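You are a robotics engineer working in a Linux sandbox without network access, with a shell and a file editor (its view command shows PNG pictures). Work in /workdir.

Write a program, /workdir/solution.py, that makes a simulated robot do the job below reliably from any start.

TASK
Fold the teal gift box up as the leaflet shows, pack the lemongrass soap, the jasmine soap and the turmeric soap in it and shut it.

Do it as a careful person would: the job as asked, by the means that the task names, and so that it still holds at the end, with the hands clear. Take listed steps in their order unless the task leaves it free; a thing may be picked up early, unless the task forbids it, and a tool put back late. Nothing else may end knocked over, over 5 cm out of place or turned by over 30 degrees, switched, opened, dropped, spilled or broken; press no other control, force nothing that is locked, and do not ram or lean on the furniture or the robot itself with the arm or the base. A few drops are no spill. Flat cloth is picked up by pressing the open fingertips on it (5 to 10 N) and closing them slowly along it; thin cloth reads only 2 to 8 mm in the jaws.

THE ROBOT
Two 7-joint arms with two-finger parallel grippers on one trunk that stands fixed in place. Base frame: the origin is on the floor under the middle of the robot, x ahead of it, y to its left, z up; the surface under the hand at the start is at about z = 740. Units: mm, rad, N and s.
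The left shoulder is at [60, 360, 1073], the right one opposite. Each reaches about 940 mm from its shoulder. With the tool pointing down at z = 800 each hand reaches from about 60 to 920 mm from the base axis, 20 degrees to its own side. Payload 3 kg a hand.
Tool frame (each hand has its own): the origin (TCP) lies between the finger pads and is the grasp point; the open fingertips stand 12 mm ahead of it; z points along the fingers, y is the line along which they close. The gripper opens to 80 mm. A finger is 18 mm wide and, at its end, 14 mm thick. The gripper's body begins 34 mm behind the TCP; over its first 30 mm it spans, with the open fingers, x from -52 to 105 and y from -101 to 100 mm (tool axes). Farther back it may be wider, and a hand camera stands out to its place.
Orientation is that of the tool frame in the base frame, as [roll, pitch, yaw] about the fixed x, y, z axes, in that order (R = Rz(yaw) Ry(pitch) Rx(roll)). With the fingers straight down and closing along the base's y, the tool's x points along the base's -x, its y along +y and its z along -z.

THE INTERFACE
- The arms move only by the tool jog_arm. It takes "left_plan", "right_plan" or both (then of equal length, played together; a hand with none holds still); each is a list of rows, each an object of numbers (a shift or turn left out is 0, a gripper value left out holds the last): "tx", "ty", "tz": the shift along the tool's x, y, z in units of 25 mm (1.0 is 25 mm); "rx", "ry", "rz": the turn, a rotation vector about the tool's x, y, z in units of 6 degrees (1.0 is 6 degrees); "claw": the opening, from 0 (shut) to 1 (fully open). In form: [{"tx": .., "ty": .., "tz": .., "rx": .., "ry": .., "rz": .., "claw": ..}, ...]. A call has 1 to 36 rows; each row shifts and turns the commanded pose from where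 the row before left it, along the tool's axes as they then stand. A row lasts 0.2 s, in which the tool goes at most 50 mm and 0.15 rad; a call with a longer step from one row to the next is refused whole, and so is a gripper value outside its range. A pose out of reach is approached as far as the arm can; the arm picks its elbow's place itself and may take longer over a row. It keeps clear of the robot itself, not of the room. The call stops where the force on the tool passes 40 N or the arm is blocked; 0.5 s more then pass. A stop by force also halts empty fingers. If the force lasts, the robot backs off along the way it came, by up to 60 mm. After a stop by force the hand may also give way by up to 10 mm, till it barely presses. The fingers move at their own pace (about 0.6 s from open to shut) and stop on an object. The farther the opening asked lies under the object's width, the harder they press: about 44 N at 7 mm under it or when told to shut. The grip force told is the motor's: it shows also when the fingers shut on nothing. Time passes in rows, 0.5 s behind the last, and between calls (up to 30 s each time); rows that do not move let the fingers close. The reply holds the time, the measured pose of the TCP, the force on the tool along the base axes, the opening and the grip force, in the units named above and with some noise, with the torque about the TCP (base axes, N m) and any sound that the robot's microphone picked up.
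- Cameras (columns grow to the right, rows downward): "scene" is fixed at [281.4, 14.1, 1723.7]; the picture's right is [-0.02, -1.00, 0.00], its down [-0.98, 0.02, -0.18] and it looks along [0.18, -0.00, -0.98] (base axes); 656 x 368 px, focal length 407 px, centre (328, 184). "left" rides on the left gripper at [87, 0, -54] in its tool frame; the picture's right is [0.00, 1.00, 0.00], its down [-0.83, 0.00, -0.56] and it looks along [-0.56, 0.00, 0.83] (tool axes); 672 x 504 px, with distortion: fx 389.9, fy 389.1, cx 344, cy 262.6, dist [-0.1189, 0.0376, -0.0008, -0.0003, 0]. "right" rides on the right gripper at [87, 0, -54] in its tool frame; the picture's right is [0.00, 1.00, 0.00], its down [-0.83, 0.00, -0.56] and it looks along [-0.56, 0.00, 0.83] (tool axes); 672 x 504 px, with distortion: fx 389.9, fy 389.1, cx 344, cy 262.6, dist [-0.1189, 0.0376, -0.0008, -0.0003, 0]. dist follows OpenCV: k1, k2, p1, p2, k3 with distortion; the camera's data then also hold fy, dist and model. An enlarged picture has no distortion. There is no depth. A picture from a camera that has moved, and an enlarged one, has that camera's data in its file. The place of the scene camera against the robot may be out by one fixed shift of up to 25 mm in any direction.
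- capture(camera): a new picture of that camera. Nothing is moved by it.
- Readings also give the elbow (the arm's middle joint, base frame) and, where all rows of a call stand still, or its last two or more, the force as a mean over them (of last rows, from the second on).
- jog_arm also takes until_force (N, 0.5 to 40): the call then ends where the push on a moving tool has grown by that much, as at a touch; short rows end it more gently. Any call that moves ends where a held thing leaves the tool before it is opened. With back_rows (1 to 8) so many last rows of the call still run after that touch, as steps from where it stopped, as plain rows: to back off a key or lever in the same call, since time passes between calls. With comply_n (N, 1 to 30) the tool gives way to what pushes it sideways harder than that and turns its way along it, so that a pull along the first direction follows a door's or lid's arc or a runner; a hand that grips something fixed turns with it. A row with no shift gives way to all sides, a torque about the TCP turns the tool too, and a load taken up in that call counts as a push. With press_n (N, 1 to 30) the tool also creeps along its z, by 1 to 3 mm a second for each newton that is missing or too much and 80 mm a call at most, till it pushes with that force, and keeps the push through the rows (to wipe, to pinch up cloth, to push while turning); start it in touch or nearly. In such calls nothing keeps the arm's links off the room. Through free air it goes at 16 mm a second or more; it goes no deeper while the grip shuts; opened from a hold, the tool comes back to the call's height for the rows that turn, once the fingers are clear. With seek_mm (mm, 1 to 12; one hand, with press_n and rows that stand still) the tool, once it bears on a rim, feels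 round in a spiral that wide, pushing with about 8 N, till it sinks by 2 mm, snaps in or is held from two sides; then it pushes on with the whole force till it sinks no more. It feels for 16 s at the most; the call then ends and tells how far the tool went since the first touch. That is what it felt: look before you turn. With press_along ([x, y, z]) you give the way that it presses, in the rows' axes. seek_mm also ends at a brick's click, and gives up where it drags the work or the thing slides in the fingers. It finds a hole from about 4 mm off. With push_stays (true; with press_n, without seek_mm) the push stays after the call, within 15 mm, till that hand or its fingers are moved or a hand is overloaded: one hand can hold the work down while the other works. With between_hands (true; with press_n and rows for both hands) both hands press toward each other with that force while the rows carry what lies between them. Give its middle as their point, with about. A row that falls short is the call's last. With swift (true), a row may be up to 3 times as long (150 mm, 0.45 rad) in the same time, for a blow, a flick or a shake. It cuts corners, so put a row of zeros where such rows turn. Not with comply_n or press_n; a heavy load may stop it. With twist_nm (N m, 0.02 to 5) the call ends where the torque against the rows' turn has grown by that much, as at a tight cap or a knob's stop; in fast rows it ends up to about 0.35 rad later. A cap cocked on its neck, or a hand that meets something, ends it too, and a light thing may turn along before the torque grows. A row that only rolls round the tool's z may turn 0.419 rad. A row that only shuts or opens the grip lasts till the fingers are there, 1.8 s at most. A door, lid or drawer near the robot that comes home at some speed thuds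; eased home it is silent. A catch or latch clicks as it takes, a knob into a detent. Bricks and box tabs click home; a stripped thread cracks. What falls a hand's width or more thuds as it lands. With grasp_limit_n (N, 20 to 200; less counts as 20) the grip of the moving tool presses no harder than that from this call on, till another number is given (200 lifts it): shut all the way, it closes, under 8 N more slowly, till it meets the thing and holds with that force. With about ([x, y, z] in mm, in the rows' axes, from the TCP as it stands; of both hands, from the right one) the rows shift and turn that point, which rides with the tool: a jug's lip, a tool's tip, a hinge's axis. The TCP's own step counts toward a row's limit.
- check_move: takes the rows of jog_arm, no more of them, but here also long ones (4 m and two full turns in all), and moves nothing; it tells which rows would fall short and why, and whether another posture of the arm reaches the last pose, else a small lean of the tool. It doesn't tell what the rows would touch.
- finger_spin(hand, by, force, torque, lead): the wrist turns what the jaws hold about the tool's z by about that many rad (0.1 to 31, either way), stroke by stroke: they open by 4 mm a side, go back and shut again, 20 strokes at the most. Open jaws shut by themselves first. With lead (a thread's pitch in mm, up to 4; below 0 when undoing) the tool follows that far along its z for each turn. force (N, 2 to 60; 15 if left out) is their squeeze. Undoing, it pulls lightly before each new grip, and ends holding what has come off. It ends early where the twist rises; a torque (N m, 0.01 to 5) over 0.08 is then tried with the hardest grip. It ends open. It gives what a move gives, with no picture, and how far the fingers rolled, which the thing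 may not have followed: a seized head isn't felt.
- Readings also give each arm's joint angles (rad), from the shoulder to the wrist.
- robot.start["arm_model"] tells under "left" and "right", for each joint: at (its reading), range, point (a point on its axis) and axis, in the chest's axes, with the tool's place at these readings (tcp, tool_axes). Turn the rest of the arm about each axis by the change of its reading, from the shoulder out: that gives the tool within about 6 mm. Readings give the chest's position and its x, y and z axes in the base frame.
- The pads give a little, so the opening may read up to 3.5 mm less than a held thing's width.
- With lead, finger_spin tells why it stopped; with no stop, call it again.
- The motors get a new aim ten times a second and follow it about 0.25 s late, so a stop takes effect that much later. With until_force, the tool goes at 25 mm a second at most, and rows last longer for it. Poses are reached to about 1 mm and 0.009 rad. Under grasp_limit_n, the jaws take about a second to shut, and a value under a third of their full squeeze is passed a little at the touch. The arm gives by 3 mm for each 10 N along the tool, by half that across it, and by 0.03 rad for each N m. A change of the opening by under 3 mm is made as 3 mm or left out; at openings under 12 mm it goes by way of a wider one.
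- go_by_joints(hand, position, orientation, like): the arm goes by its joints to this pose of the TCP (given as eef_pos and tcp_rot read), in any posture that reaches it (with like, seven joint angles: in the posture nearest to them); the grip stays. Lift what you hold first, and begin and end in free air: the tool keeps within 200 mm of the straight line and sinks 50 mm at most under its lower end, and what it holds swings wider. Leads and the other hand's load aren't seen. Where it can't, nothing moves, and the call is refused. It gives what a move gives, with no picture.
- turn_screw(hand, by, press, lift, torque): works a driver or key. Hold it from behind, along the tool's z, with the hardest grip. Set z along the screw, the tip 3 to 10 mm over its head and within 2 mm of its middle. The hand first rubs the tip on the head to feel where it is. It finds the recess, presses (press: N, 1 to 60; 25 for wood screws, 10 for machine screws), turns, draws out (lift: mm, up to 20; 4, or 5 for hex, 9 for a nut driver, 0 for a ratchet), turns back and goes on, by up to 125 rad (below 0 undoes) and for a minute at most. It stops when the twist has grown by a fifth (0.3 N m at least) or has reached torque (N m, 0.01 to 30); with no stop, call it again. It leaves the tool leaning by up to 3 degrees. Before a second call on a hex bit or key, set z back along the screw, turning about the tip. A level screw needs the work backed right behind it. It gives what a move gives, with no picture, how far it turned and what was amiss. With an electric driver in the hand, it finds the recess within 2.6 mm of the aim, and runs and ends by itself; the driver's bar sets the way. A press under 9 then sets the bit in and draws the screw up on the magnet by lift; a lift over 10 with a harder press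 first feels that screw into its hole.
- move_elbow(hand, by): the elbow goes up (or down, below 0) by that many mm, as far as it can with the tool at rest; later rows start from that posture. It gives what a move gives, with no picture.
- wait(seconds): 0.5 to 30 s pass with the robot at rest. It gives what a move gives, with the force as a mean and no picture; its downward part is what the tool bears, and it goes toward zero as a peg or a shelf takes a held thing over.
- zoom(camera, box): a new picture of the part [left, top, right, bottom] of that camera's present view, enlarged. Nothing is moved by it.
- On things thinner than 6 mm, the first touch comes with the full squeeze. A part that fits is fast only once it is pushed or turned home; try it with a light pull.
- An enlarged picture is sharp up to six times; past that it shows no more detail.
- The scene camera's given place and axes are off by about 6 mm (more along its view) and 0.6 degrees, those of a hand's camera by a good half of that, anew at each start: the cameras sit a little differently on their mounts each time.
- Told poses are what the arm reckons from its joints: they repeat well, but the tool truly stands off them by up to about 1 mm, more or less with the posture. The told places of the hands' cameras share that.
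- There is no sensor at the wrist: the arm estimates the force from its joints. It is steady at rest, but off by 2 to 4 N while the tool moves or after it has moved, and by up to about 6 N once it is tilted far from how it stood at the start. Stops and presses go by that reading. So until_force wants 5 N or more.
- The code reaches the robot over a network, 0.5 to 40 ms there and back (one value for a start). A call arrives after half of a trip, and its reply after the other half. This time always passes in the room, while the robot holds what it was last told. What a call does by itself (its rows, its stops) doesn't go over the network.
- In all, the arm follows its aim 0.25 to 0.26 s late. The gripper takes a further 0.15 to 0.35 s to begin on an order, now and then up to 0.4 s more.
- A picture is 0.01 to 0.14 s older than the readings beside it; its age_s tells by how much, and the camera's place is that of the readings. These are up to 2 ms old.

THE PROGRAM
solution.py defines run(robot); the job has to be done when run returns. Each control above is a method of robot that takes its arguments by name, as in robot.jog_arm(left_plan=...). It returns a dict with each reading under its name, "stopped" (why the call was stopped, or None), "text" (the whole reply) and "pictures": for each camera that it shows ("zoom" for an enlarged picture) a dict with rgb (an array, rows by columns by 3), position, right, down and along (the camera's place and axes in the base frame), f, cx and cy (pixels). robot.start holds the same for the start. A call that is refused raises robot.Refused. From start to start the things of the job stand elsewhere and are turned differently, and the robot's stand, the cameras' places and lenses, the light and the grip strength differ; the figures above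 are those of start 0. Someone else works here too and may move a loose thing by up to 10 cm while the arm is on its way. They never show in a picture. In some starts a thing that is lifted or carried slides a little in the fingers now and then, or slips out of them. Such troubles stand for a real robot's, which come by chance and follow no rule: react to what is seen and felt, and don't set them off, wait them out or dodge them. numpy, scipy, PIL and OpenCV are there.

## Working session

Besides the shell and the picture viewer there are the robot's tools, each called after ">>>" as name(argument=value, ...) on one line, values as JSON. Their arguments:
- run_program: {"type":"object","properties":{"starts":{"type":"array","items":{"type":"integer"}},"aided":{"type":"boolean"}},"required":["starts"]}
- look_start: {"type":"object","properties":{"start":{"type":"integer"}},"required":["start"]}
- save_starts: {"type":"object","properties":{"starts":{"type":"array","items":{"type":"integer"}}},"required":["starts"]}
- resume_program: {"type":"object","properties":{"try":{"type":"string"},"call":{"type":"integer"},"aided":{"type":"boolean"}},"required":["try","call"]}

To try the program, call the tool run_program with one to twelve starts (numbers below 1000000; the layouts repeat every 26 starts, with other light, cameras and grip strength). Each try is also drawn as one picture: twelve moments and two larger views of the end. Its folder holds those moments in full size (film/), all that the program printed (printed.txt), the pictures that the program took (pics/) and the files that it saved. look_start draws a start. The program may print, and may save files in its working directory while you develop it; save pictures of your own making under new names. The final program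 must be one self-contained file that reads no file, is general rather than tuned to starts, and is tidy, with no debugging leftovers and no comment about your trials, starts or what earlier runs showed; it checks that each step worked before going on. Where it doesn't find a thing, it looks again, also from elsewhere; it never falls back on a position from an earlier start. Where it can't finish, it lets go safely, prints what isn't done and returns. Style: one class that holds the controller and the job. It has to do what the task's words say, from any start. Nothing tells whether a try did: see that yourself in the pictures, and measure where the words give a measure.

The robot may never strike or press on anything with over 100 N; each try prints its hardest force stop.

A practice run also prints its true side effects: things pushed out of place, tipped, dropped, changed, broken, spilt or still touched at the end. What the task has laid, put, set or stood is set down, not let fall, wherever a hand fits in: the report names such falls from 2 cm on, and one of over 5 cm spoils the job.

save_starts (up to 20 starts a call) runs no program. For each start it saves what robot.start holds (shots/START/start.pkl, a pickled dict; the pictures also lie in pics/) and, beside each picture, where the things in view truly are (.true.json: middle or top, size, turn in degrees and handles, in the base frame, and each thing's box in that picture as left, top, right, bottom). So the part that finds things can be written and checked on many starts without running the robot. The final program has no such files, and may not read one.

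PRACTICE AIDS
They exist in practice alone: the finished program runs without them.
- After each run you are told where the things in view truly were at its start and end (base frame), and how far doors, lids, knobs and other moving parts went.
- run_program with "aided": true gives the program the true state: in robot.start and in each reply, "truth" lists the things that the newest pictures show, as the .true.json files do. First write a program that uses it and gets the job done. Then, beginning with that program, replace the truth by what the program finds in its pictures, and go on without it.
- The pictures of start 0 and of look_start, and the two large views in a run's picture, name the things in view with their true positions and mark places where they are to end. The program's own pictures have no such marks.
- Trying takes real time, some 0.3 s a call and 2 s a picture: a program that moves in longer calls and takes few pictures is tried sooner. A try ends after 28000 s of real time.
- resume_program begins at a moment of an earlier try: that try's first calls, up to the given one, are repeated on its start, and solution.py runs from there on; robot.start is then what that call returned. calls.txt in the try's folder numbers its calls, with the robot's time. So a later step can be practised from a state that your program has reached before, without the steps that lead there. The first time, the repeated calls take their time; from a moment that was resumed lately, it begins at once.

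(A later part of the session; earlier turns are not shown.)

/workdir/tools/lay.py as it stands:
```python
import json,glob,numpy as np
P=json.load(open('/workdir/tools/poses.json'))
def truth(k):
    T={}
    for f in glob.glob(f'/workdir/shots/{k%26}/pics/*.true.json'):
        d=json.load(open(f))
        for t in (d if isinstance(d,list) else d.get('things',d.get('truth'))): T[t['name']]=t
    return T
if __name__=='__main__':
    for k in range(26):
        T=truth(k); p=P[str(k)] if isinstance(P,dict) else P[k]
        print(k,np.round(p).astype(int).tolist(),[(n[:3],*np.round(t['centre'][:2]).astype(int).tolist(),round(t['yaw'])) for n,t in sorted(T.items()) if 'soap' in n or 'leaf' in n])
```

View /tmp/v.png

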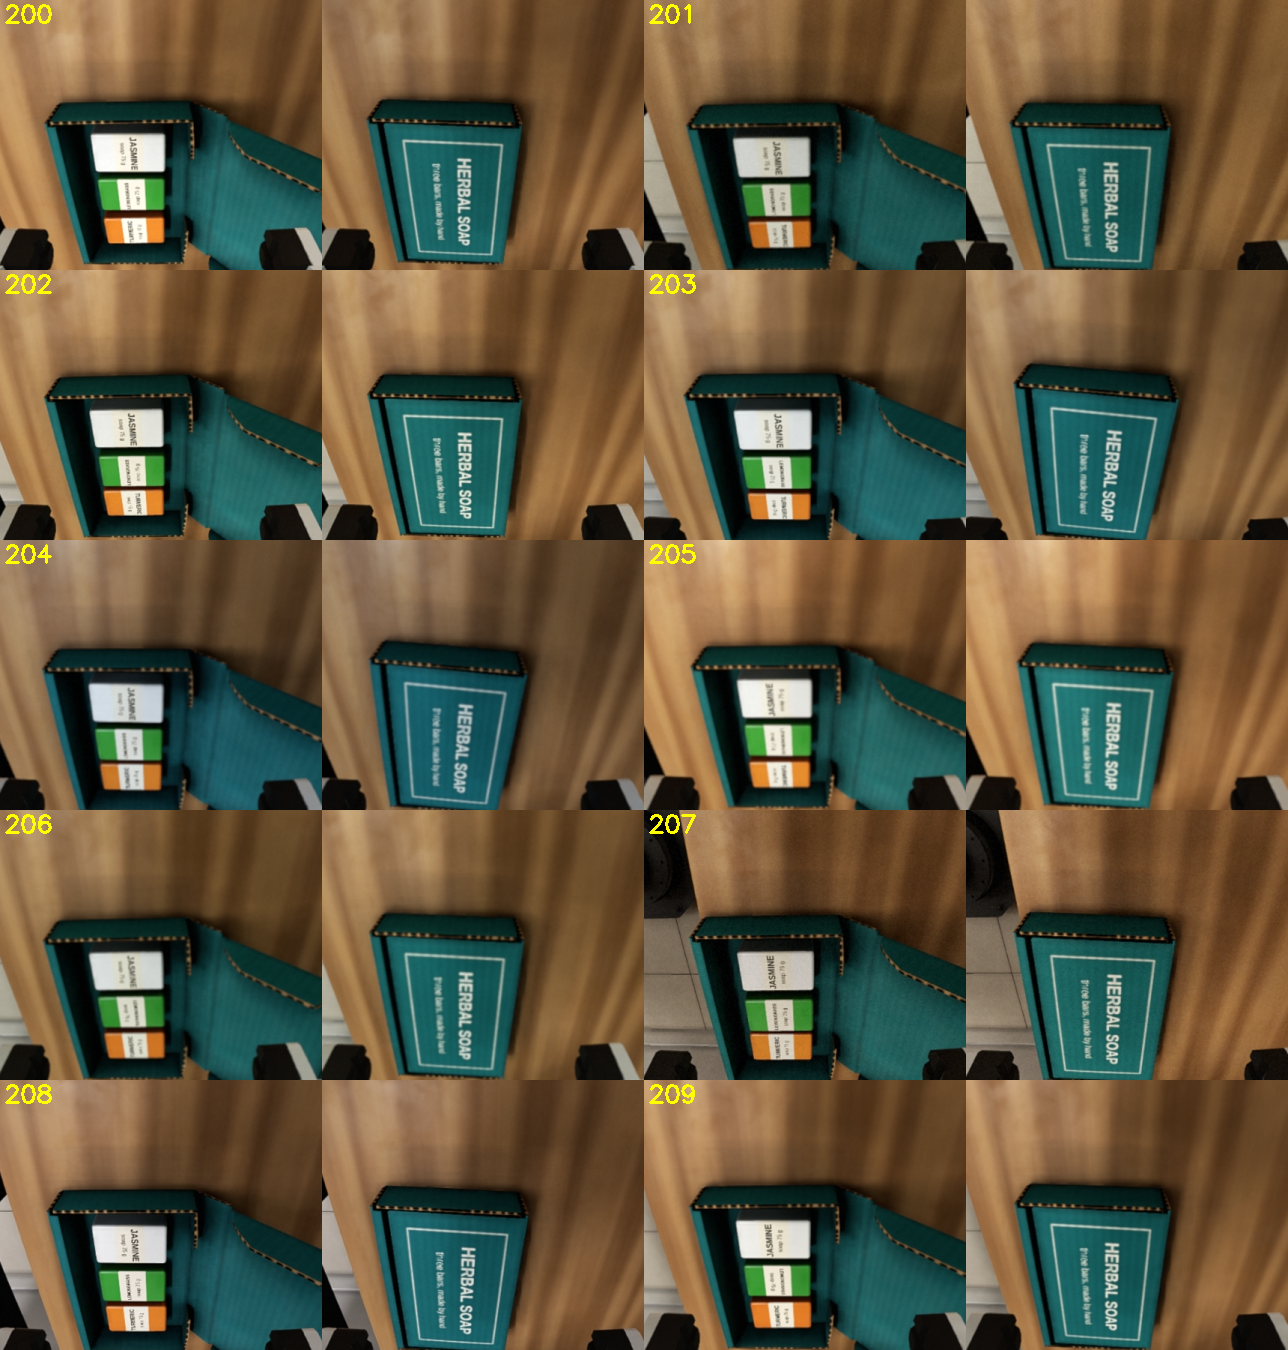

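```bash
cd /workdir; ls runs | head -20; ls runs/003*/pics | head -30; ls src tools; grep -l "zoom" runs/*/calls.txt | head
```

```text
003_start0
004_start0
005_start0
006_start0
007_start0
008_start0
009_start0
010_start0
011_start0
012_start0
013_start0
014_start0
015_start0
016_start0
017_start0
018_start0
019_start0
020_start0
021_start12
022_start12
000_left.json
000_left.png
000_right.json
000_right.png
000_scene.json
000_scene.png
002_right.json
002_right.png
003_zoom.json
003_zoom.png
004_zoom.json
004_zoom.png
005_zoom.json
005_zoom.png
006_zoom.json
006_zoom.png
src:
job.py
job_075.py
job_078.py
job_080.py
job_081.py
job_086.py
job_v0.py
t_exp.py
t_exp2.py
t_log.py
t_opt.py
t_survey.py
t_x.py

tools:
__pycache__
base0.py
build.py
cal.py
chain.py
dev.py
dry.py
ed.py
edges.py
fittest.py
fk.py
geo.py
lay.py
lifts.sh
mont.py
off.py
poses.json
rect.py
sheet.py
soaptest.py
tr.sh
runs/003_start0/calls.txt
runs/004_start0/calls.txt
runs/005_start0/calls.txt
runs/011_start0/calls.txt
runs/012_start0/calls.txt
runs/014_start0/calls.txt
runs/017_start0/calls.txt
runs/018_start0/calls.txt
runs/020_start0/calls.txt
runs/021_start12/calls.txt
```

```bash
cd /workdir; ./py - <<'EOF'
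import cv2,numpy as np
ims=[cv2.imread(f'runs/003_start0/pics/{n}.png') for n in ('003_zoom','004_zoom','005_zoom','006_zoom')]
print([i.shape for i in ims])
h=min(i.shape[0] for i in ims); w=min(i.shape[1] for i in ims)
ims=[cv2.resize(i,(w,h)) for i in ims]
cv2.imwrite('/tmp/v.png',np.vstack([np.hstack(ims[:2]),np.hstack(ims[2:])]))
EOF
```

```text
[(506, 672, 3), (506, 672, 3), (506, 672, 3), (506, 672, 3)]
```

View /tmp/v.png

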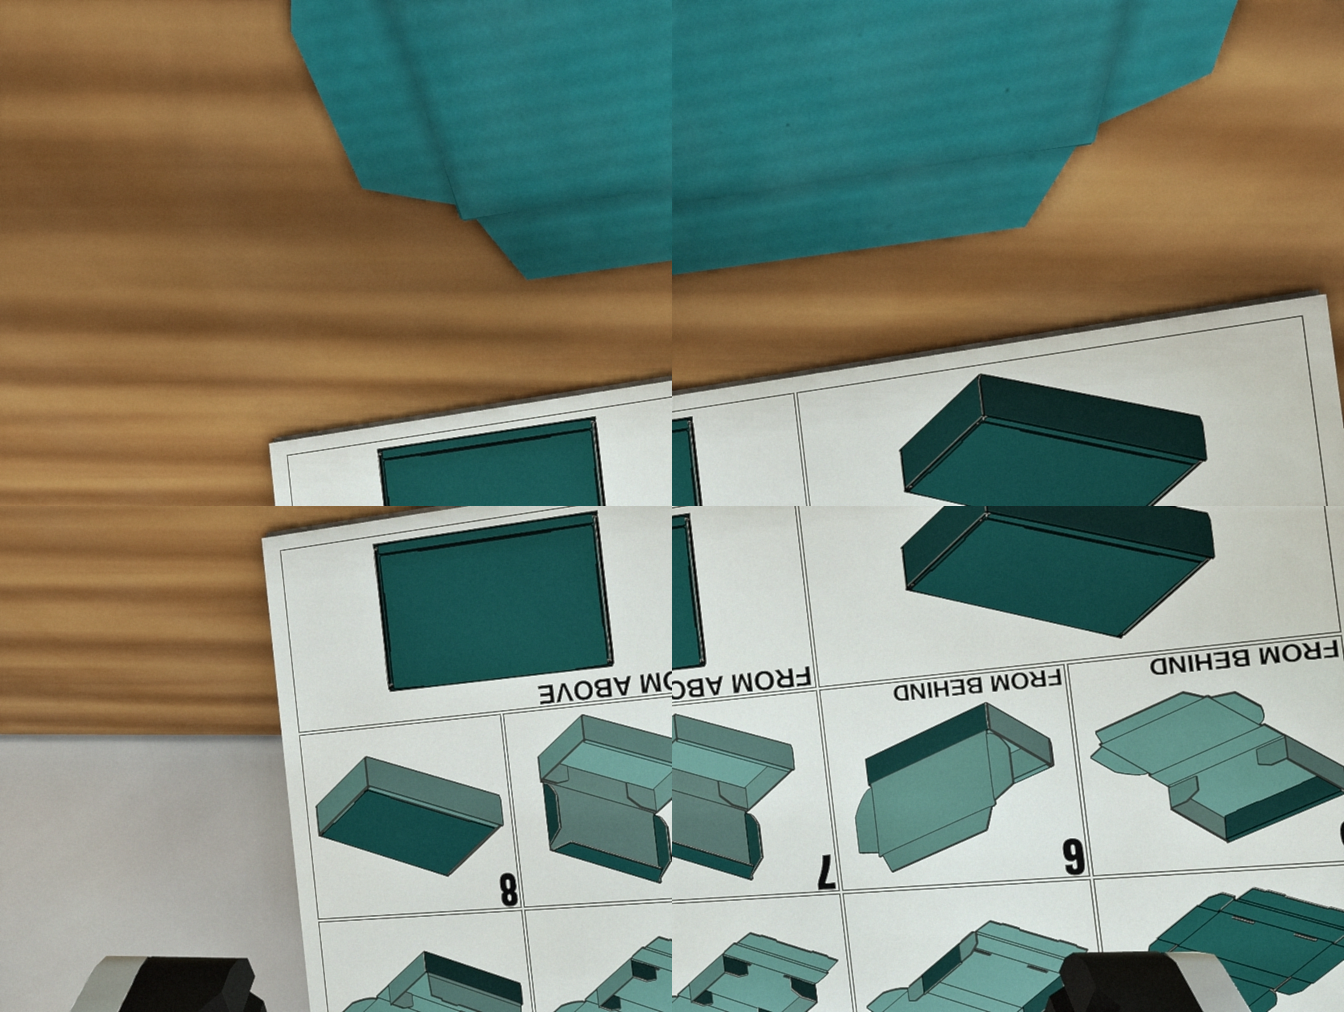

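```bash
cd /workdir; cp solution.py src/final_086.py; cat src/t_log.py; echo -----; cat src/t_opt.py; echo -----; cat src/t_exp2.py; echo ----; cat tools/tr.sh; echo ----; cat tools/dry.py; cat /tmp/v1.py
```

```text
# ---- development logging (not part of the final program)
import pickle, sys, time, os
_SH={'right side':'RS','left side':'LS','right front ear':'RFE','left front ear':'LFE','right back ear':'RBE','left back ear':'LBE','front wall':'FW','wall top':'WT','inner wall':'IW','back wall':'BW','lid':'LID','right wing':'RW','left wing':'LW','flap':'FL'}
_PIV={'RS':(0,-96.5),'LS':(0,96.5),'FW':(-61.5,0),'BW':(61.5,0)}
_FLAT={'WT':((-100.5,0),'FW'),'IW':((-107.5,0),'FW WT'),'LID':((100.5,0),'BW'),'FL':((213.5,0),'BW LID'),'RW':((157.3,-91.85),'BW LID'),'LW':((157.3,91.85),'BW LID'),
      'RFE':((-58.3,-116.8),'RS'),'LFE':((-58.3,116.8),'LS'),'RBE':((58.2,-116.8),'RS'),'LBE':((58.2,116.8),'LS')}
def _f(x,n=1): return '['+' '.join(f'{a:.{n}f}' for a in x)+']'
class _Log:
    def __init__(s,robot,n0=0):
        s.r=robot; s.start=robot.start; s.Refused=robot.Refused; s.n=n0; s.ang={}; s.soap={}; s.tp=None; s.box=None; s.job=None; s.f=open('log.txt','w'); s.note(robot.start); s.last={}; s.clock=0
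    def w(s,t): s.f.write(t+'\n'); s.f.flush()
    def note(s,r):
        A=[];B=[]; T=r.get('truth') or []
        for t in T:
            n=t['name']
            if n=='teal gift box': s.box=t; A.append((0,0)); B.append(t['centre'][:2])
            elif 'now' in t: s.ang[_SH[n[14:].replace('lid wing','wing').replace('lid flap','flap')]]=t['now']
            elif 'soap' in n: s.soap[n.split()[0]]=t
        for t in T:
            if 'now' in t:
                k=_SH[t['name'][14:].replace('lid wing','wing').replace('lid flap','flap')]
                if k in _PIV: A.append(_PIV[k]); B.append(t['pivot'][:2])
                elif all(abs(s.ang.get(x,90))<2 for x in _FLAT[k][1].split()): A.append(_FLAT[k][0]); B.append(t['pivot'][:2])
        if len(A)>=3:
            A=np.array(A,float);B=np.array(B,float); a=A-A.mean(0); b=B-B.mean(0)
            y=np.degrees(np.arctan2((a[:,0]*b[:,1]-a[:,1]*b[:,0]).sum(),(a*b).sum())); s.tp=np.r_[B.mean(0)-placed((0,0,y),A.mean(0)),y]
        elif s.box: s.tp=np.r_[s.box['centre'][:2],s.box['yaw']+90]
    def where(s):
        f=sys._getframe(2); o=[]
        while f and len(o)<2:
            if f.f_code.co_name not in('move','go','<listcomp>','pause','look','call','wrapped','attempt'): o.append(f'{f.f_code.co_name}:{f.f_lineno}')
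            f=f.f_back
        return '<'.join(o)
    def err(s):
        j=s.job
        return '' if s.tp is None else 'err'+_f([*within(s.tp,j.place[:2]),wrap(j.place[2]-s.tp[2])])
    def __getattr__(s,name):
        def call(**kw):
            try: r=getattr(s.r,name)(**kw)
            except s.Refused as e: s.w(f'REFUSED {name} {s.where()} {e}'); s.n+=0; raise
            s.n+=1; s.note(r); j=s.job; s.clock=r.get('clock',s.clock)
            if name!='capture':
                keep=j.reading; j.reading=r; o=f"{s.n} {r['clock']:.0f}s {s.where()} "
                for h in SIDE:
                    if h+'_plan' in kw or name!='jog_arm':
                        p=j.pose(h); o+=f"{h[0].upper()}{_f([*within(j.place,p[:2]),p[2]])}a{p[3]:.0f} F{_f(r[h+'_wrist_force'],0)} w{r[h+'_grip_width']:.0f}/{r[h+'_grasp_force']:.0f} s{j.arm_shape(h,r[h+'_joint angles'])[2]:.0f}y{abs(r[h+'_elbow'][1]):.0f} "
                j.reading=keep
                ch={k:v for k,v in s.ang.items() if abs(v-s.last.get(k,0))>1.4}; s.last.update(ch)
                o+=s.err()+(f" t{s.box['tilt']}" if s.box and s.box['tilt'] else '')+' '+' '.join(f'{k}{v:.0f}' for k,v in ch.items())
                ex=[l for l in r['text'].split('\n') if l and not l.startswith(('left','right','clock','chest','stops so'))]
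                s.w(o+(' !! '+str(ex)[:260] if ex else '')+(' STOP '+r['stopped'][:110] if r['stopped'] else ''))
            return r
        return call
def _patch(name,after):
    orig=getattr(GiftBoxJob,name)
    def wrapped(self,*a,**k):
        r=orig(self,*a,**k); after(self,self.robot,r,*a,**k); return r
    setattr(GiftBoxJob,name,wrapped)
def _look(j,L,v,hand):
    v['n']=L.n; os.makedirs('views',exist_ok=True)
    pickle.dump(({k:x for k,x in v.items() if k not in('kind','teal','rgb')},j.pose(hand),j.reading[hand+'_grip_width'],L.tp,dict(L.ang),dict(L.soap),j.place,dict(j.angle),list(j.creased),j.mount,j.split),open(f'views/{L.n}.pkl','wb'))
_patch('look',_look)
_patch('fit_box',lambda j,L,r,views,**k:L.w(f"   fit {[v['n'] for v in views]} {r} {[(int(a),int(b)) for a,b in j.agreement]} {_f(j.place)} {L.err()} sp{_f(j.split)} "+' '.join(f"{_SH[n]}{j.angle[n]:.0f}/{L.ang.get(_SH[n],0):.0f}" for n in j.creased if abs(j.angle[n]-L.ang.get(_SH[n],-99))>2.5 or n==j.creased[-1])))
_patch('read_creases',lambda j,L,r,views,S:L.w("   read "+' '.join(f"{_SH[n]} {j.angle[n]:.0f}/{L.ang.get(_SH[n])}" for n in S[0])))
_patch('find_table',lambda j,L,r,views:L.w(f"   table edge {j.front_edge} room {j.room(0,110)} {j.room(0,240)} {j.room(0,620)}"))
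def _soap(j,L,r,views,n,near=None):
    t=L.soap.get(n); p=j.soaps[n] if r else None
    L.w(f"   soap {n} {[v['n'] for v in views]} {r} "+('EDGE ' if r and j.on_edge[n] else '')+(f"{_f(p)}" if r else '')+(f" err{_f([*(p[:2]-t['centre'][:2]),wrap(p[2]-t['yaw']+90,180)])} z{t['centre'][2]-740:.0f}" if r and t else ''))
_patch('find_soap',_soap)
_patch('cluttered',lambda j,L,r,views:r and L.w('   CLUTTERED'))
_patch('let_go',lambda j,L,r:L.w('   LET GO'))
RESUME=None; LAST=99
def run(robot):
    first=0
    if RESUME:
        st=pickle.load(open(f'/workdir/runs/{RESUME[0]}/state{RESUME[1]}.pkl','rb')); robot.start.setdefault('arm_model',st['job']['arm_model']); first=RESUME[-1]
    L=_Log(robot,st['n'] if RESUME else 0); j=GiftBoxJob(L); L.job=j
    if RESUME: j.__dict__.update({k:v for k,v in st['job'].items() if k not in('bend','locked','preload')}); L.ang={**st['ang'],**L.ang}; j.on_edge=j.on_edge or dict.fromkeys(j.soaps,False)
    steps=j.steps()[:LAST+1]; out=[]
    def wrap_step(i,label,method):
        def go(*a):
            pickle.dump({'n':L.n,'ang':L.ang,'job':{k:v for k,v in j.__dict__.items() if k not in('robot','troubles','reading','steps','hinge','corners','faces','edge_points')}},open(f'state{i}.pkl','wb'))
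            L.w(f'=== {i} {label} (call {L.n})'); method(*a)
        return go
    j.steps=lambda:[(s[0],wrap_step(i,s[0],s[1]),*s[2:]) for i,s in enumerate(steps)][first:]
    j.run(); L.w('=== end'); print(L.n,'calls',' '.join(f'{k}{v:.0f}' for k,v in L.ang.items()))
-----

-----
RESUME=('083_start129',10)
----
#!/bin/bash
# show troubles with context
f=runs/$1/log.txt
grep -n -B${2:-3} -A${3:-1} "passed its limit\|out of reach\|REFUSED\|LET GO" $f | grep -v "let_go" | sed -e 's/!! \[.\(stopped in row [0-9]* ([a-z]* hand)\): the force on the tool/!! \1/' | cut -c1-${4:-235}
----
"""dry run: ideal arms, no vision; checks row limits and hand clearance"""
from off import *
import dev as D
from scipy.spatial.transform import Rotation as Rot
class Dry(Fake):
    Refused=type('Refused',(Exception,),{})
    def __init__(s,k):
        super().__init__(k); s.r=dict(s.start,stopped=None,text='heard: click, click'); s.worst={}; s.rows=0; s.calls=0
    def jog_arm(s,**kw):
        P={h:kw[h+'_plan'] for h in J.SIDE if h+'_plan' in kw}; n=len(next(iter(P.values()))); assert 1<=n<=36 and all(len(p)==n for p in P.values()); s.rows+=n; s.calls+=1
        f=sys._getframe(1)
        while f.f_code.co_name in('move','go','approach','rise','land','carry','together','lift_edge','hold'): f=f.f_back
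        tag=f'{f.f_code.co_name}:{f.f_lineno}'
        for i in range(n):
            S=[]
            for h in J.SIDE:
                R=Rot.from_euler('xyz',s.r[h+'_tcp_rot']).as_matrix(); p=np.array(s.r[h+'_eef_pos'],float)
                if h in P:
                    d=P[h][i]; t=25*np.array([d.get(k,0) for k in('tx','ty','tz')]); w=np.radians(6*np.array([d.get(k,0) for k in('rx','ry','rz')]))
                    assert np.linalg.norm(t)<=50 and np.linalg.norm(w)<=.15,(tag,t,w)
                    p=p+R@t; R=R@Rot.from_rotvec(w).as_matrix(); s.r[h+'_eef_pos']=p; s.r[h+'_tcp_rot']=Rot.from_matrix(R).as_euler('xyz')
                    if 'claw' in d:
                        s.r[h+'_grip_width']=80*d['claw']; s.r[h+'_grasp_force']=0
                        if d['claw']==0 and tag.startswith('push_tabs'): s.r[h+'_grip_width']=9
                        if d['claw']==0 and tag.startswith('grasp'): s.r[h+'_grip_width']=f.f_locals['span']; s.r[h+'_grasp_force']=20
                S.append((p+12.4*R[:,2]-[0,0,740],R,s.r[h+'_grip_width']))
            if np.linalg.norm(S[0][0]-S[1][0])<300:
                g=D.hand_gap(*S)
                if g[0]<s.worst.get(tag,(12,))[0]: s.worst[tag]=(round(g[0]),g[1])
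        return dict(s.r)
    def wait(s,seconds): return dict(s.r)
    def go_by_joints(s,**k): return dict(s.r)
k=int(sys.argv[1]); R=Dry(k); G=J.GiftBoxJob
G.look=lambda s,h:None; G.fit_box=lambda s,*a,**k:True; G.cluttered=lambda s,v:False; G.find_soap=lambda s,*a:True; G.set_elbow=lambda *a:0; G.find_table=lambda *a:0; G.find_box=lambda *a:True; G.lies_packed=lambda *a:True
def rc(s,v,S): s.creased+=[n for n in S[0] if n not in s.creased]
G.read_creases=rc
j=G(R); j.place=np.array(P[str(k)] if isinstance(P,dict) else P[k],float); j.front_edge=float(sys.argv[2]); ys=np.arange(-620,621,4.); j.far_edge=(ys,np.where(abs(ys)<210,j.front_edge+460,950))
for n,t in truth(k).items():
    if 'soap' in n: j.soaps[n.split()[0]]=np.array([*t['centre'][:2],t['yaw']-90.])
j.on_edge=dict.fromkeys(j.soaps,len(sys.argv)>3)
for n in ('put_aside','slide_box','drag_box'):
    def w(s,*a,f=getattr(G,n),n=n): f(s,*a); print(n,a[1] if n=='put_aside' else a[0].round(),s.soaps[a[1]].round() if n=='put_aside' else '')
    setattr(G,n,w)
j.run(); print(R.rows,R.calls,R.worst)
import off,sys,numpy as np,cv2
run=sys.argv[1]; ns=list(map(int,sys.argv[2:]))
j=off.make(int(run.split('start')[1]))
import pickle
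rows=[]
for n in ns:
    rec=pickle.load(open(f'/workdir/runs/{run}/views/{n}.pkl','rb'))[3:]
    j.mount=rec[6]; j.place=rec[3]; j.angle=rec[4]
    v=off.load(j,run,[n])[0]
    rows.append(np.vstack([off.draw(j,v),off.kindimg(v['kind'])]))
cv2.imwrite('/tmp/v.png',np.hstack(rows))
```

```bash
cd /workdir; grep -n "===" runs/085_start127/log.txt; sed -n '/=== 11/,/=== 13/p' runs/085_start127/log.txt | cut -c1-220 | head -40; cat tools/fk.py | head -60
```

```text
1:=== 0 make room for the work (call 0)
55:=== 1 fold the left side (call 64)
74:=== 2 fold the right side (call 82)
93:=== 3 fold the left back ear (call 100)
108:=== 4 fold the left front ear (call 114)
126:=== 5 fold the right back ear (call 131)
141:=== 6 fold the right front ear (call 145)
159:=== 7 lock the front wall (call 162)
238:=== 8 fold the left wing (call 239)
262:=== 9 fold the right wing (call 262)
286:=== 10 fold the flap (call 285)
308:=== 11 make room for the lid (call 306)
338:=== 12 fold the back wall (call 339)
357:=== 13 pack the lemongrass soap (call 357)
387:=== 14 pack the jasmine soap (call 386)
418:=== 15 pack the turmeric soap (call 415)
450:=== 16 shut the lid (call 444)
491:=== end
=== 11 make room for the lid (call 306)
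307 693s approach:233<stand_by:295 L[31.1 124.4 180.4]a90 F[1 2 0] w80/0 s35y513 err[-0.9 -0.8 0.0] 
308 694s approach:233<stand_by:295 R[28.5 -125.3 179.9]a-90 F[1 2 1] w80/0 s47y553 err[-0.9 -0.8 0.0] 
   fit [309, 310] True [(132, 156), (300, 307)] [291.6 -2.1 0.5] err[-1.0 -0.8 0.0] sp[0.2 -1.0] LBE82/85 FL46/54
311 696s stand_back:302<overview:583 L[30.9 125.4 270.4]a90 F[-1 -1 -1] w80/0 s41y557 R[28.8 -126.2 270.2]a-90 F[-0 3 0] w80/0 s52y581 err[-1.0 -0.8 0.0] 
312 698s set_elbow:283<stand_back:304 L[31.5 125.1 269.9]a90 F[-0 0 1] w80/0 s-0y424 R[28.9 -126.2 269.9]a-90 F[-2 2 1] w80/0 s52y581 err[-1.0 -0.8 0.0] 
313 701s set_elbow:283<stand_back:304 L[31.1 125.2 270.1]a90 F[0 0 -1] w80/0 s-0y425 R[28.6 -126.2 269.4]a-90 F[0 2 2] w80/0 s-0y425 err[-1.0 -0.8 0.0] 
314 704s stand_back:305<overview:583 L[261.7 379.9 399.9]a90 F[-0 1 0] w80/0 s5y382 R[255.4 -379.3 399.9]a-90 F[-1 0 1] w80/0 s5y381 err[-1.4 -1.1 0.5] 
317 707s stand_back:305<overview:583 L[260.8 199.6 400.4]a90 F[0 -1 -1] w80/0 s1y340 R[257.9 -200.1 400.2]a-90 F[-2 2 1] w80/0 s1y340 err[-1.1 -0.9 0.1] 
   fit [315, 316, 318, 319] True [(201, 212), (293, 299)] [291.6 -1.8 0.4] err[-1.1 -0.6 -0.0] sp[0.4 -0.9] LBE82/85 RW97/94 FL52/54
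   soap lemongrass [315, 316, 318, 319] True [385.9 364.5 155.2] err[-0.1 -0.5 0.2] z12
   soap jasmine [315, 316, 318, 319] True [496.5 265.3 37.8] err[-0.5 0.3 0.8] z12
   soap turmeric [315, 316, 318, 319] True [466.7 -221.8 79.6] err[-1.3 0.2 0.6] z12
320 712s approach:233<drag_box:935 R[-57.5 0.0 170.7]a-90 F[0 1 -2] w26/0 s-2y333 err[-1.0 -0.4 0.1] 
321 714s approach:238<drag_box:935 R[-56.7 0.2 90.4]a-90 F[1 2 0] w26/0 s1y271 err[-1.0 -0.4 0.1] 
   fit [322, 323] True [(68, 68), (164, 165)] [292.3 -1.6 0.5] err[-0.3 -0.1 0.1] sp[0.9 -0.8] FL52/54
324 720s drag_box:937<arrange:950 R[0.6 1.4 28.6]a-90 F[-2 3 0] w26/0 s3y222 err[-60.0 -2.4 0.4] WT87 IW92
325 721s drag_box:939<arrange:950 R[0.4 1.1 90.1]a-90 F[-0 3 -1] w26/0 s2y264 err[-60.0 -2.4 0.4] 
326 723s stand_back:302<overview:583 L[201.6 199.8 400.3]a90 F[-0 1 -1] w80/0 s1y340 R[-57.3 -0.7 270.2]a-90 F[-2 4 -0] w26/0 s-5y358 err[-2.3 -0.8 -0.0] 
327 727s stand_back:305<overview:583 L[200.7 200.2 400.3]a90 F[0 0 -2] w80/0 s1y340 R[199.8 -199.8 400.6]a-90 F[-3 2 0] w79/0 s0y339 err[-2.2 -0.7 -0.1] 
   fit [328, 329] True [(97, 99), (202, 208)] [351.1 0.6 0.0] err[-1.1 -0.1 -0.1] sp[0.4 -1.0] LW98/95 RW97/94 FL51/54
330 729s approach:233<stand_by:295 L[30.9 124.6 180.6]a90 F[0 1 0] w80/0 s0y353 err[-1.1 -0.2 -0.1] 
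331 731s rise:228<set_elbow:271 L[30.5 124.8 270.2]a90 F[-1 -1 -1] w80/0 s2y394 err[-1.1 -0.2 -0.1] 
332 736s set_elbow:283<stand_by:296 L[30.0 125.2 270.0]a90 F[-1 -1 -1] w80/0 s46y549 R[199.6 -199.9 400.8]a-90 F[-1 2 -1] w79/0 s0y339 err[-1.1 -0.2 -0.1] 
333 737s stand_by:298<settle:964 L[29.4 125.0 180.3]a90 F[-1 -0 1] w80/0 s41y519 err[-1.1 -0.2 -0.1] 
334 739s approach:233<stand_by:295 R[30.0 -124.8 180.6]a-90 F[-0 2 1] w79/0 s-0y350 err[-1.0 -0.2 -0.0] 
335 742s rise:228<set_elbow:271 R[30.2 -125.4 269.8]a-90 F[2 0 -0] w79/0 s0y387 err[-1.0 -0.2 -0.0] 
336 747s set_elbow:283<stand_by:296 L[29.8 124.9 180.3]a90 F[-3 -1 -1] w80/0 s41y520 R[30.1 -125.4 269.5]a-90 F[-3 2 -0] w79/0 s47y551 err[-1.0 -0.2 -0.0] 
337 748s stand_by:298<settle:964 R[30.2 -125.7 179.9]a-90 F[-2 2 2] w79/0 s42y522 err[-1.0 -0.2 -0.0] 
   fit [338, 339] True [(165, 180), (295, 301)] [351.5 -0.2 0.0] err[-0.6 -0.9 -0.1] sp[0.2 -0.7] FL46/54
=== 12 fold the back wall (call 339)
340 750s approach:233<hold:987 L[-72.4 55.3 110.4]a90 F[0 0 -1] w80/0 s32y438 err[-0.7 -0.9 -0.0] 
341 751s approach:238<hold:987 L[-72.0 55.1 75.4]a90 F[0 -0 1] w80/0 s29y403 err[-0.7 -0.9 -0.0] 
   fit [342, 343] True [(71, 77), (148, 150)] [351.2 -0.2 0.1] err[-1.1 -1.0 0.1] sp[0.5 -0.6] FL46/54
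344 757s land:245<hold:989 L[-72.1 54.2 2.3]a90 F[-4 1 18] w80/0 s31y370 err[-1.1 -1.0 0.1] 
345 760s approach:233<fold_back:1159 R[150.2 -91.4 149.0]a0 F[-4 3 1] w30/0 s67y488 err[-1.1 -1.0 0.1] 
346 762s approach:238<fold_back:1159 R[149.3 -91.4 70.6]a0 F[-0 2 2] w30/0 s67y483 err[-1.2 -1.0 0.1] 
347 765s fold_back:1160<crease:1170 R[149.5 -91.5 14.3]a-0 F[-2 2 3] w3/28 s67y476 err[-1.1 -1.1 0.3] RW90
348 770s fold_back:1161<crease:1170 R[45.2 -92.3 89.4]a-0 F[4 -2 -1] w3/28 s43y383 err[-0.2 -0.4 1.0] LID4 RBE89 BW89
349 790s fold_back:1162<crease:1170 L[-72.1 54.3 2.4]a90 F[-4 1 18] w80/0 s31y370 R[44.9 -91.9 89.3]a0 F[3 -1 -1] w3/28 s43y383 err[-0.2 -0.8 1.0] 
import pickle,numpy as np
from scipy.spatial.transform import Rotation as Rot
M=pickle.load(open('/workdir/shots/0/start.pkl','rb'))['arm_model']
def fk(h,q):
    m=M[h]; R=np.eye(3); t=np.zeros(3); out=[]
    for p,ax,at,a in zip(np.array(m['point']),np.array(m['axis']),m['at'],q):
        out.append((R@p+t+[0,0,1073],R@ax))
        S=Rot.from_rotvec(ax/np.linalg.norm(ax)*(a-at)).as_matrix()
        t=t+R@(p-S@p); R=R@S
    return out,R@np.array(m['tcp'])+t+[0,0,1073],R@np.array(m['tool_axes']).T
def swivel(h,q):
    o,_,_=fk(h,q); S,E,W=o[0][0],o[3][0],o[4][0]; a=(W-S)/np.linalg.norm(W-S); e=E-S-a*((E-S)@a); up=np.array([0,0,1.])-a*a[2]; up/=np.linalg.norm(up)
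    out=np.cross(a,up)*(1 if h=='right' else -1); return np.degrees(np.arctan2(e@out,e@up))
def ik(h,p,R,sw,q0):
    from scipy.optimize import least_squares
    def f(q):
        _,a,S=fk(h,q); return np.r_[a-p,200*Rot.from_matrix(S@R.T).as_rotvec(),swivel(h,q)-sw]
    lo,hi=np.array(M[h]['range']).T
    r=least_squares(f,np.clip(q0,lo+.01,hi-.01),bounds=(lo,hi)); return r.x,r.cost
if __name__=='__main__':
    for h,q in (('left',[0.276, 0.469, 0.421, 2.538, 1.061, -0.021, -1.826]),('right',[0.621, 0.23, 0.065, 2.571, -0.042, 0.342, 0.557])):
        o,p,R=fk(h,q); print(h,p.round(),swivel(h,q),[a.round().tolist() for a,b in o[3:]])
    print(M['left']['range'])
    for x in (400,500):
      for h,y in (('right',-50),('left',50)):
        q=np.array(M[h]['at'])
        for sw in (0,20,40,60):
            q,c=ik(h,np.array([x,y,760.]),np.diag([-1.,1,-1]),sw,q); o,_,_=fk(h,q); print(h,x,sw,q.round(2),round(c,3),o[3][0].round(),o[4][0].round())
```

```bash
cd /workdir; cat tools/dev.py | head -60; cat tools/off.py; cat tools/ed.py; sed -n '/=== 7/,/=== 8/p' runs/085_start127/log.txt | cut -c1-200 | tail -32; sed -n '/=== 16/,/=== end/p' runs/085_start127/log.txt | cut -c1-200 | head -24
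```

```text
import numpy as np, os, sys, time, pickle
from scipy.spatial.transform import Rotation as Rot
import fk as FK
D=np.diag([-1.,1,-1])
def RY(a): return Rot.from_euler('y',a,degrees=True).as_matrix()
def RZ(a): return Rot.from_euler('z',a,degrees=True).as_matrix()
def RX(a): return Rot.from_euler('x',a,degrees=True).as_matrix()
def sd(a): return np.sin(np.radians(a))
def cd(a): return np.cos(np.radians(a))
TIP=12.4
SHORT={'right side':'RS','left side':'LS','right front ear':'RFE','left front ear':'LFE','right back ear':'RBE','left back ear':'LBE','front wall':'FW','wall top':'WT','inner wall':'IW','back wall':'BW','lid':'LID','right lid wing':'RW','left lid wing':'LW','lid flap':'FL'}
class Dev:
    """poses are of the fingertip middle, in the box frame (u back, v left, z over table)"""
    strict=True; carrying=False
    def __init__(s,robot):
        s.robot=robot; s.r=robot.start; s.cmd={}; s.ang={}; s.box=None; s.soap={}
        s.sync('left'); s.sync('right'); s.note(s.r); s.fix()
    def note(s,r):
        s.seen=set()
        for t in r.get('truth',[]):
            n=t['name']
            if n=='teal gift box': s.box=t
            elif 'now' in t: s.ang[SHORT[n[14:]]]=t['now']; s.seen.add(SHORT[n[14:]])
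            elif 'soap' in n: s.soap[n.split()[0]]=t
    def fix(s,o=None,yaw=None):
        s.o=np.array([*(o if o is not None else s.box['centre'][:2]),740.]); s.yaw=s.box['yaw']+90 if yaw is None else yaw; s.B=RZ(s.yaw)
    def meas(s,h):
        R=Rot.from_euler('xyz',s.r[h+'_tcp_rot']).as_matrix(); return np.array(s.r[h+'_eef_pos'],float),R
    def sync(s,h): s.cmd[h]=s.meas(h)
    def tip(s,h,cmd=False):
        p,R=s.cmd[h] if cmd else s.meas(h); return s.B.T@(p+TIP*R[:,2]-s.o)
    def ori(s,h): return s.B.T@s.cmd[h][1]
    def W(s,p,R):
        R=s.B@R; return s.o+s.B@np.array(p,float)-TIP*R[:,2],R
    def plan(s,h,wps,step,ang=0.14):
        out=[]; p0,R0=s.cmd[h]
        for w in wps:
            if isinstance(w,dict):
                out.append((p0,R0,w.get('claw'))); continue
            p1,R1=s.W(w[0],w[1]); claw=w[2] if len(w)>2 else None
            rv=Rot.from_matrix(R0.T@R1).as_rotvec()
            n=int(max(1,np.ceil(np.linalg.norm(p1-p0)/(w[3] if len(w)>3 else step)-1e-6),np.ceil(np.linalg.norm(rv)/ang)))
            t0=p0+TIP*R0[:,2]; t1=p1+TIP*R1[:,2]
            for i in range(1,n+1):
                R=R0@Rot.from_rotvec(rv*i/n).as_matrix(); out.append((t0+(t1-t0)*i/n-TIP*R[:,2],R,claw))
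            p0,R0=p1,R1
        return out
    def go(s,left=None,right=None,step=35,**kw):
        P={h:s.plan(h,w,step) for h,w in (('left',left),('right',right)) if w}
        n=max(len(p) for p in P.values())
        for h in P: P[h]+=[(P[h][-1][0],P[h][-1][1],None)]*(n-len(P[h]))
        a=-36
        while a+36<n:
            a+=36
            args={}; before=dict(s.cmd)
            for h in P:
                rows=[]; p0,R0=s.cmd[h]
                for p,R,c in P[h][a:a+36]:
                    t=R0.T@(p-p0)/25; w=np.degrees(Rot.from_matrix(R0.T@R).as_rotvec())/6
                    d={k:float(x) for k,x in zip(('tx','ty','tz','rx','ry','rz'),[*t,*w]) if abs(x)>1e-7}
"""offline harness: a GiftBoxJob without robot, fed with pickled views"""
import sys,pickle,numpy as np,cv2,importlib.util,time
sys.path.insert(0,'/workdir/tools'); sys.path.insert(0,'/workdir/src')
import job as J
from lay import truth,P
class Fake:
    Refused=RuntimeError
    def __init__(s,k): s.start=pickle.load(open(f'/workdir/shots/{k%26}/start.pkl','rb'))
def make(k): return J.GiftBoxJob(Fake(k))
def views(j,recs):
    out=[]
    for v,pose,w in recs:
        v=dict(v); j.sort_pixels(v,pose,w); out.append(v)
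    return out
PAL=np.uint8([(60,110,160),(140,140,0),(255,255,255),(0,200,0),(0,128,255),(30,30,30),(128,0,128)])
def kindimg(k): return PAL[k]
def draw(j,v,place=None,angle=None,scale=1):
    im=cv2.resize(v['rgb'][...,::-1].copy(),None,fx=scale,fy=scale,interpolation=cv2.INTER_CUBIC)
    place=j.place if place is None else place; angle=j.angle if angle is None else angle
    for (n,c),ax,o in zip(j.corners.items(),*j.panel_poses(place,angle)):
        p=(j.project(v,c[len(c)//2:]@ax.T+o)+.5)*scale-.5; cv2.polylines(im,[np.int32(p*16)],True,(0,0,255),1,cv2.LINE_AA,4)
    return im
import os,glob
from PIL import Image
def load(j,run,ns):
    """views number ns of a run; each has ['rec']=(tp,ang,soap,place,angle,creased,mount)"""
    alln=sorted(int(f[:-4]) for f in os.listdir(f'/workdir/runs/{run}/views')); pics=sorted(p for p in glob.glob(f'/workdir/runs/{run}/pics/*.png') if not os.path.basename(p).startswith('000'))
    pics=pics[len(pics)-len(alln):]
    out=[]
    for n in ns:
        v,pose,w,*rec=pickle.load(open(f'/workdir/runs/{run}/views/{n}.pkl','rb'))
        v['rgb']=np.array(Image.open(pics[alln.index(n)]).convert('RGB')); j.sort_pixels(v,pose,w); v['rec']=rec; out.append(v)
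    return out
def nums(run): return sorted(int(f[:-4]) for f in os.listdir(f'/workdir/runs/{run}/views'))
def err(j,tp): return np.r_[J.within(tp,j.place[:2]),J.wrap(j.place[2]-tp[2])].round(1)
class Ed:
    def __init__(e,p='/workdir/src/job.py'): e.p=p; e.s=open(p).read()
    def rep(e,a,b,n=1):
        assert e.s.count(a)==n,(a,e.s.count(a)); e.s=e.s.replace(a,b)
    def cut(e,a,b,new):
        assert e.s.count(a)==1,(a,e.s.count(a))
        i=e.s.index(a); j=e.s.index(b,i) if b else len(e.s); e.s=e.s[:i]+new+e.s[j:]
    def __enter__(e): return e
    def __exit__(e,t,*a):
        if t is None: compile(e.s,'x','exec'); open(e.p,'w').write(e.s)
   fit [209, 210] True [(182, 188), (251, 253)] [370.5 -1.6 0.7] err[-0.6 -0.3 0.2] sp[0.1 -1.3] WT85/90 IW92/89
211 482s stand_back:302<overview:583 L[31.5 127.0 270.1]a90 F[0 -2 -3] w80/0 s52y556 R[28.6 -124.2 270.3]a-90 F[1 2 -3] w80/0 s47y544 err[-0.6 -0.3 0.2] 
212 484s set_elbow:283<stand_back:304 L[31.7 125.4 270.3]a90 F[0 -1 0] w80/0 s-0y377 R[28.4 -123.8 270.4]a-90 F[0 3 -2] w80/0 s47y544 err[-0.6 -0.3 0.2] 
213 488s set_elbow:283<stand_back:304 L[31.9 125.7 270.1]a90 F[-0 -1 -1] w80/0 s0y377 R[28.4 -123.7 270.2]a-90 F[-1 3 -1] w80/0 s0y377 err[-0.6 -0.3 0.2] 
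214 491s stand_back:305<overview:583 L[184.3 379.7 399.8]a90 F[-2 -2 -0] w80/0 s4y376 R[175.7 -380.5 400.0]a-90 F[-2 1 0] w80/0 s4y376 err[-0.5 -0.6 -0.3] 
217 493s stand_back:305<overview:583 L[181.2 198.9 400.2]a90 F[0 1 -1] w80/0 s0y339 R[176.9 -199.9 400.2]a-90 F[0 1 1] w80/0 s0y338 err[-0.6 -0.3 0.2] 
   fit [215, 216, 218, 219] True [(367, 372), (518, 531)] [370.7 -1.6 0.7] err[-0.4 -0.3 0.2] sp[0.3 -1.3] WT84/90 IW92/89
   read FW 90/89.2 WT 87/89.8 IW 92/89.2
   fit [215, 216, 218, 219] True [(371, 378), (524, 536)] [370.7 -1.5 0.7] err[-0.4 -0.2 0.2] sp[0.3 -1.4] LS92/89 WT86/90 IW92/89
   soap lemongrass [215, 216, 218, 219] True [385.7 364.2 154.8] err[-0.3 -0.8 -0.2] z12
   soap jasmine [215, 216, 218, 219] True [496.3 264.6 38.8] err[-0.7 -0.4 1.8] z12
   soap turmeric [215, 216, 218, 219] True [467.3 -221.8 80.1] err[-0.7 0.2 1.1] z12
220 500s approach:233<drag_box:935 R[-57.4 0.2 170.4]a-89 F[-0 3 -1] w26/0 s-1y308 err[-0.5 -0.1 0.1] 
221 502s approach:238<drag_box:935 R[-56.8 0.1 90.8]a-89 F[0 1 -0] w26/0 s2y263 err[-0.5 -0.1 0.1] 
   fit [222, 223] True [(124, 124), (198, 201)] [371.3 -1.1 0.8] err[0.0 0.3 0.2] sp[0.8 -0.9] WT86/90 IW92/89
224 508s drag_box:937<arrange:950 R[-137.2 3.3 28.3]a-90 F[2 2 -0] w26/0 s2y217 err[78.7 -1.1 0.6] 
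225 510s drag_box:939<arrange:950 R[-137.4 2.9 90.1]a-90 F[-1 2 -1] w26/0 s1y269 err[78.7 -1.1 0.6] 
226 512s stand_back:302<overview:583 L[259.3 200.3 400.0]a90 F[-0 -1 -0] w80/0 s0y339 R[-57.1 0.4 270.9]a-90 F[-1 1 -0] w26/0 s-5y387 err[-1.6 0.2 -0.2] 
227 515s stand_back:305<overview:583 L[259.0 200.0 400.2]a90 F[1 -0 0] w80/0 s0y339 R[260.0 -199.7 400.6]a-90 F[-2 4 0] w80/0 s1y340 err[-1.8 0.0 0.0] 
   fit [228, 229] True [(186, 186), (325, 328)] [292.6 -0.6 0.2] err[-0.2 -0.6 0.2] sp[0.4 -1.5] WT85/88 IW92/90
230 518s approach:233<stand_by:295 L[30.4 124.8 180.2]a90 F[0 -0 0] w80/0 s-1y377 err[0.0 -0.4 0.1] 
231 519s rise:228<set_elbow:271 L[30.8 124.1 270.2]a90 F[-1 -0 -1] w80/0 s-2y418 err[0.0 -0.4 0.1] 
232 522s set_elbow:283<stand_by:296 L[30.6 124.9 270.0]a90 F[-1 1 0] w80/0 s42y559 R[257.7 -199.4 400.7]a-90 F[-1 2 0] w80/0 s1y341 err[0.0 -0.4 0.1] 
233 523s stand_by:298<settle:964 L[30.4 125.4 180.0]a90 F[0 1 0] w80/0 s35y515 err[0.0 -0.4 0.1] 
234 525s approach:233<stand_by:295 R[30.0 -125.0 180.3]a-90 F[0 2 1] w80/0 s1y386 err[-0.0 -0.3 0.1] 
235 527s rise:228<set_elbow:271 R[30.3 -125.0 271.2]a-90 F[0 2 -1] w80/0 s1y430 err[-0.0 -0.3 0.1] 
236 529s set_elbow:283<stand_by:296 L[30.6 125.4 180.1]a90 F[0 1 0] w80/0 s35y516 R[30.0 -125.2 270.8]a-90 F[0 1 0] w80/0 s42y559 err[-0.0 -0.3 0.1] 
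237 530s stand_by:298<settle:964 R[29.6 -125.6 180.1]a-90 F[-1 3 0] w80/0 s35y516 err[-0.0 -0.3 0.1] 
   fit [238, 239] True [(182, 187), (253, 255)] [292.1 -0.5 0.3] err[-0.5 -0.3 0.2] sp[0.1 -1.3] WT84/88 IW92/90
   read FW 90/89.2 WT 87/88.5 IW 92/90.4
   fit [238, 239] True [(183, 186), (250, 254)] [292.2 -0.5 0.3] err[-0.5 -0.2 0.1] sp[0.0 -1.3] WT86/88 IW92/90
=== 8 fold the left wing (call 239)
=== 16 shut the lid (call 444)
445 989s rise:228<set_elbow:271 L[30.1 127.2 270.4]a90 F[-0 -2 -0] w80/0 s48y556 err[-1.0 -0.3 -0.1] 
446 993s set_elbow:283<close_lid:1271 L[30.2 126.3 270.3]a90 F[3 -0 -2] w80/0 s-0y390 R[31.9 -123.7 180.4]a-90 F[-1 1 -1] w80/0 s35y499 err[-1.0 -0.3 -0.1] 
447 996s approach:233<close_lid:1273 R[193.4 -22.5 184.9]a-90 F[-3 2 1] w0/18 s36y394 err[-1.2 -0.5 0.0] 
448 999s approach:233<close_lid:1274 L[-90.6 0.5 111.0]a180 F[1 -1 0] w70/0 s1y287 err[-1.2 -0.5 -0.1] 
449 1000s approach:238<close_lid:1274 L[-90.5 0.1 90.4]a180 F[1 -0 1] w70/0 s5y280 err[-1.2 -0.5 -0.1] 
   fit [450, 451] True [(30, 34), (98, 107)] [346.9 0.8 0.1] err[-0.0 -0.5 0.1] sp[0.3 -1.0] LBE81/86 BW45/45
452 1007s close_lid:1276<shut:1295 L[-70.7 -0.1 12.4]a180 F[-2 -2 -1] w70/0 s-33y124 err[0.1 -0.4 0.1] 
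453 1012s close_lid:1277<shut:1295 R[122.0 -22.6 126.9]a-90 F[0 2 -1] w0/18 s44y414 err[0.2 -0.6 -0.2] LID3
454 1017s close_lid:1278<shut:1295 R[36.9 -22.3 59.7]a-90 F[-1 3 2] w80/0 s53y420 err[0.6 -0.3 0.2] LID53 RBE90 BW91
455 1019s close_lid:1279<shut:1295 L[-99.4 22.0 70.5]a180 F[0 -2 -3] w0/22 s-32y195 err[0.9 -0.3 0.1] LBE90
456 1020s close_lid:1280<shut:1295 R[30.4 -22.4 48.6]a-90 F[-1 0 2] w80/0 s53y417 err[1.6 -0.1 0.2] LID63
457 1021s close_lid:1281<shut:1295 L[-71.4 21.6 79.9]a180 F[-2 -1 0] w0/22 s-31y189 err[1.6 -0.1 0.2] 
458 1023s together:1266<close_lid:1284 L[-68.6 22.0 72.5]a180 F[-1 -1 1] w0/21 s-31y180 R[30.7 -22.2 46.6]a-90 F[-2 -1 1] w80/0 s52y416 err[1.6 -0.1 0.2] FL58 LID65
459 1024s together:1266<close_lid:1284 L[-65.6 21.6 66.8]a180 F[-2 -3 1] w0/22 s-31y173 R[29.6 -22.3 48.3]a-90 F[-2 0 -1] w80/0 s52y416 err[0.2 0.4 0.6] FL65 LID68 BW89
460 1025s together:1266<close_lid:1284 L[-61.8 22.0 63.7]a180 F[-1 -4 1] w0/22 s-31y168 R[30.3 -22.4 48.2]a-90 F[-1 0 -1] w80/0 s52y416 err[-0.1 0.2 0.7] FL75 LID70 BW87
461 1026s together:1266<close_lid:1284 L[-56.3 21.8 61.3]a180 F[-3 -0 2] w0/22 s-31y163 R[31.6 -22.5 47.4]a-90 F[0 0 -0] w80/0 s52y416 err[-0.1 0.2 0.7] FL85 LID74 BW84
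462 1027s together:1266<close_lid:1284 L[-52.9 21.3 60.0]a180 F[-5 -2 1] w0/22 s-31y160 R[30.2 -23.0 47.5]a-90 F[2 -1 -2] w80/0 s52y417 err[1.2 -0.3 1.1] FL97
463 1028s together:1266<close_lid:1284 L[-50.3 21.2 59.7]a180 F[-5 -2 0] w0/22 s-31y159 R[30.1 -22.3 48.1]a-90 F[2 0 -4] w80/0 s52y416 err[1.3 -1.3 2.1] FL103
464 1030s together:1266<close_lid:1284 L[-52.2 22.2 53.5]a180 F[-2 -2 1] w0/22 s-31y154 R[28.9 -23.1 46.8]a-90 F[2 -0 -0] w80/0 s52y417 err[1.2 -1.0 2.9] 
465 1031s together:1266<close_lid:1284 L[-55.1 21.7 48.2]a180 F[-3 -2 0] w0/22 s-31y150 R[27.8 -22.7 45.3]a-90 F[1 -2 3] w80/0 s50y415 err[1.2 -1.3 2.9] FL99 LID77
466 1032s together:1266<close_lid:1284 L[-55.9 21.6 47.3]a180 F[-2 -3 -0] w0/22 s-31y150 R[27.0 -22.5 43.0]a-90 F[2 -3 4] w80/0 s50y415 err[1.2 -1.3 2.9] FL97 LID79
467 1033s together:1266<close_lid:1284 L[-56.6 21.6 47.0]a180 F[-2 -3 -1] w0/22 s-32y150 R[26.9 -22.3 41.9]a-90 F[1 -1 0] w80/0 s49y414 err[0.5 -1.3 2.8] FL92 LID81
468 1034s together:1266<close_lid:1284 L[-57.0 21.6 47.2]a180 F[-0 -3 -2] w0/22 s-31y150 R[26.6 -22.0 41.9]a-90 F[1 -0 3] w80/0 s48y412 err[0.6 -1.8 3.3] FL90 BW85
```

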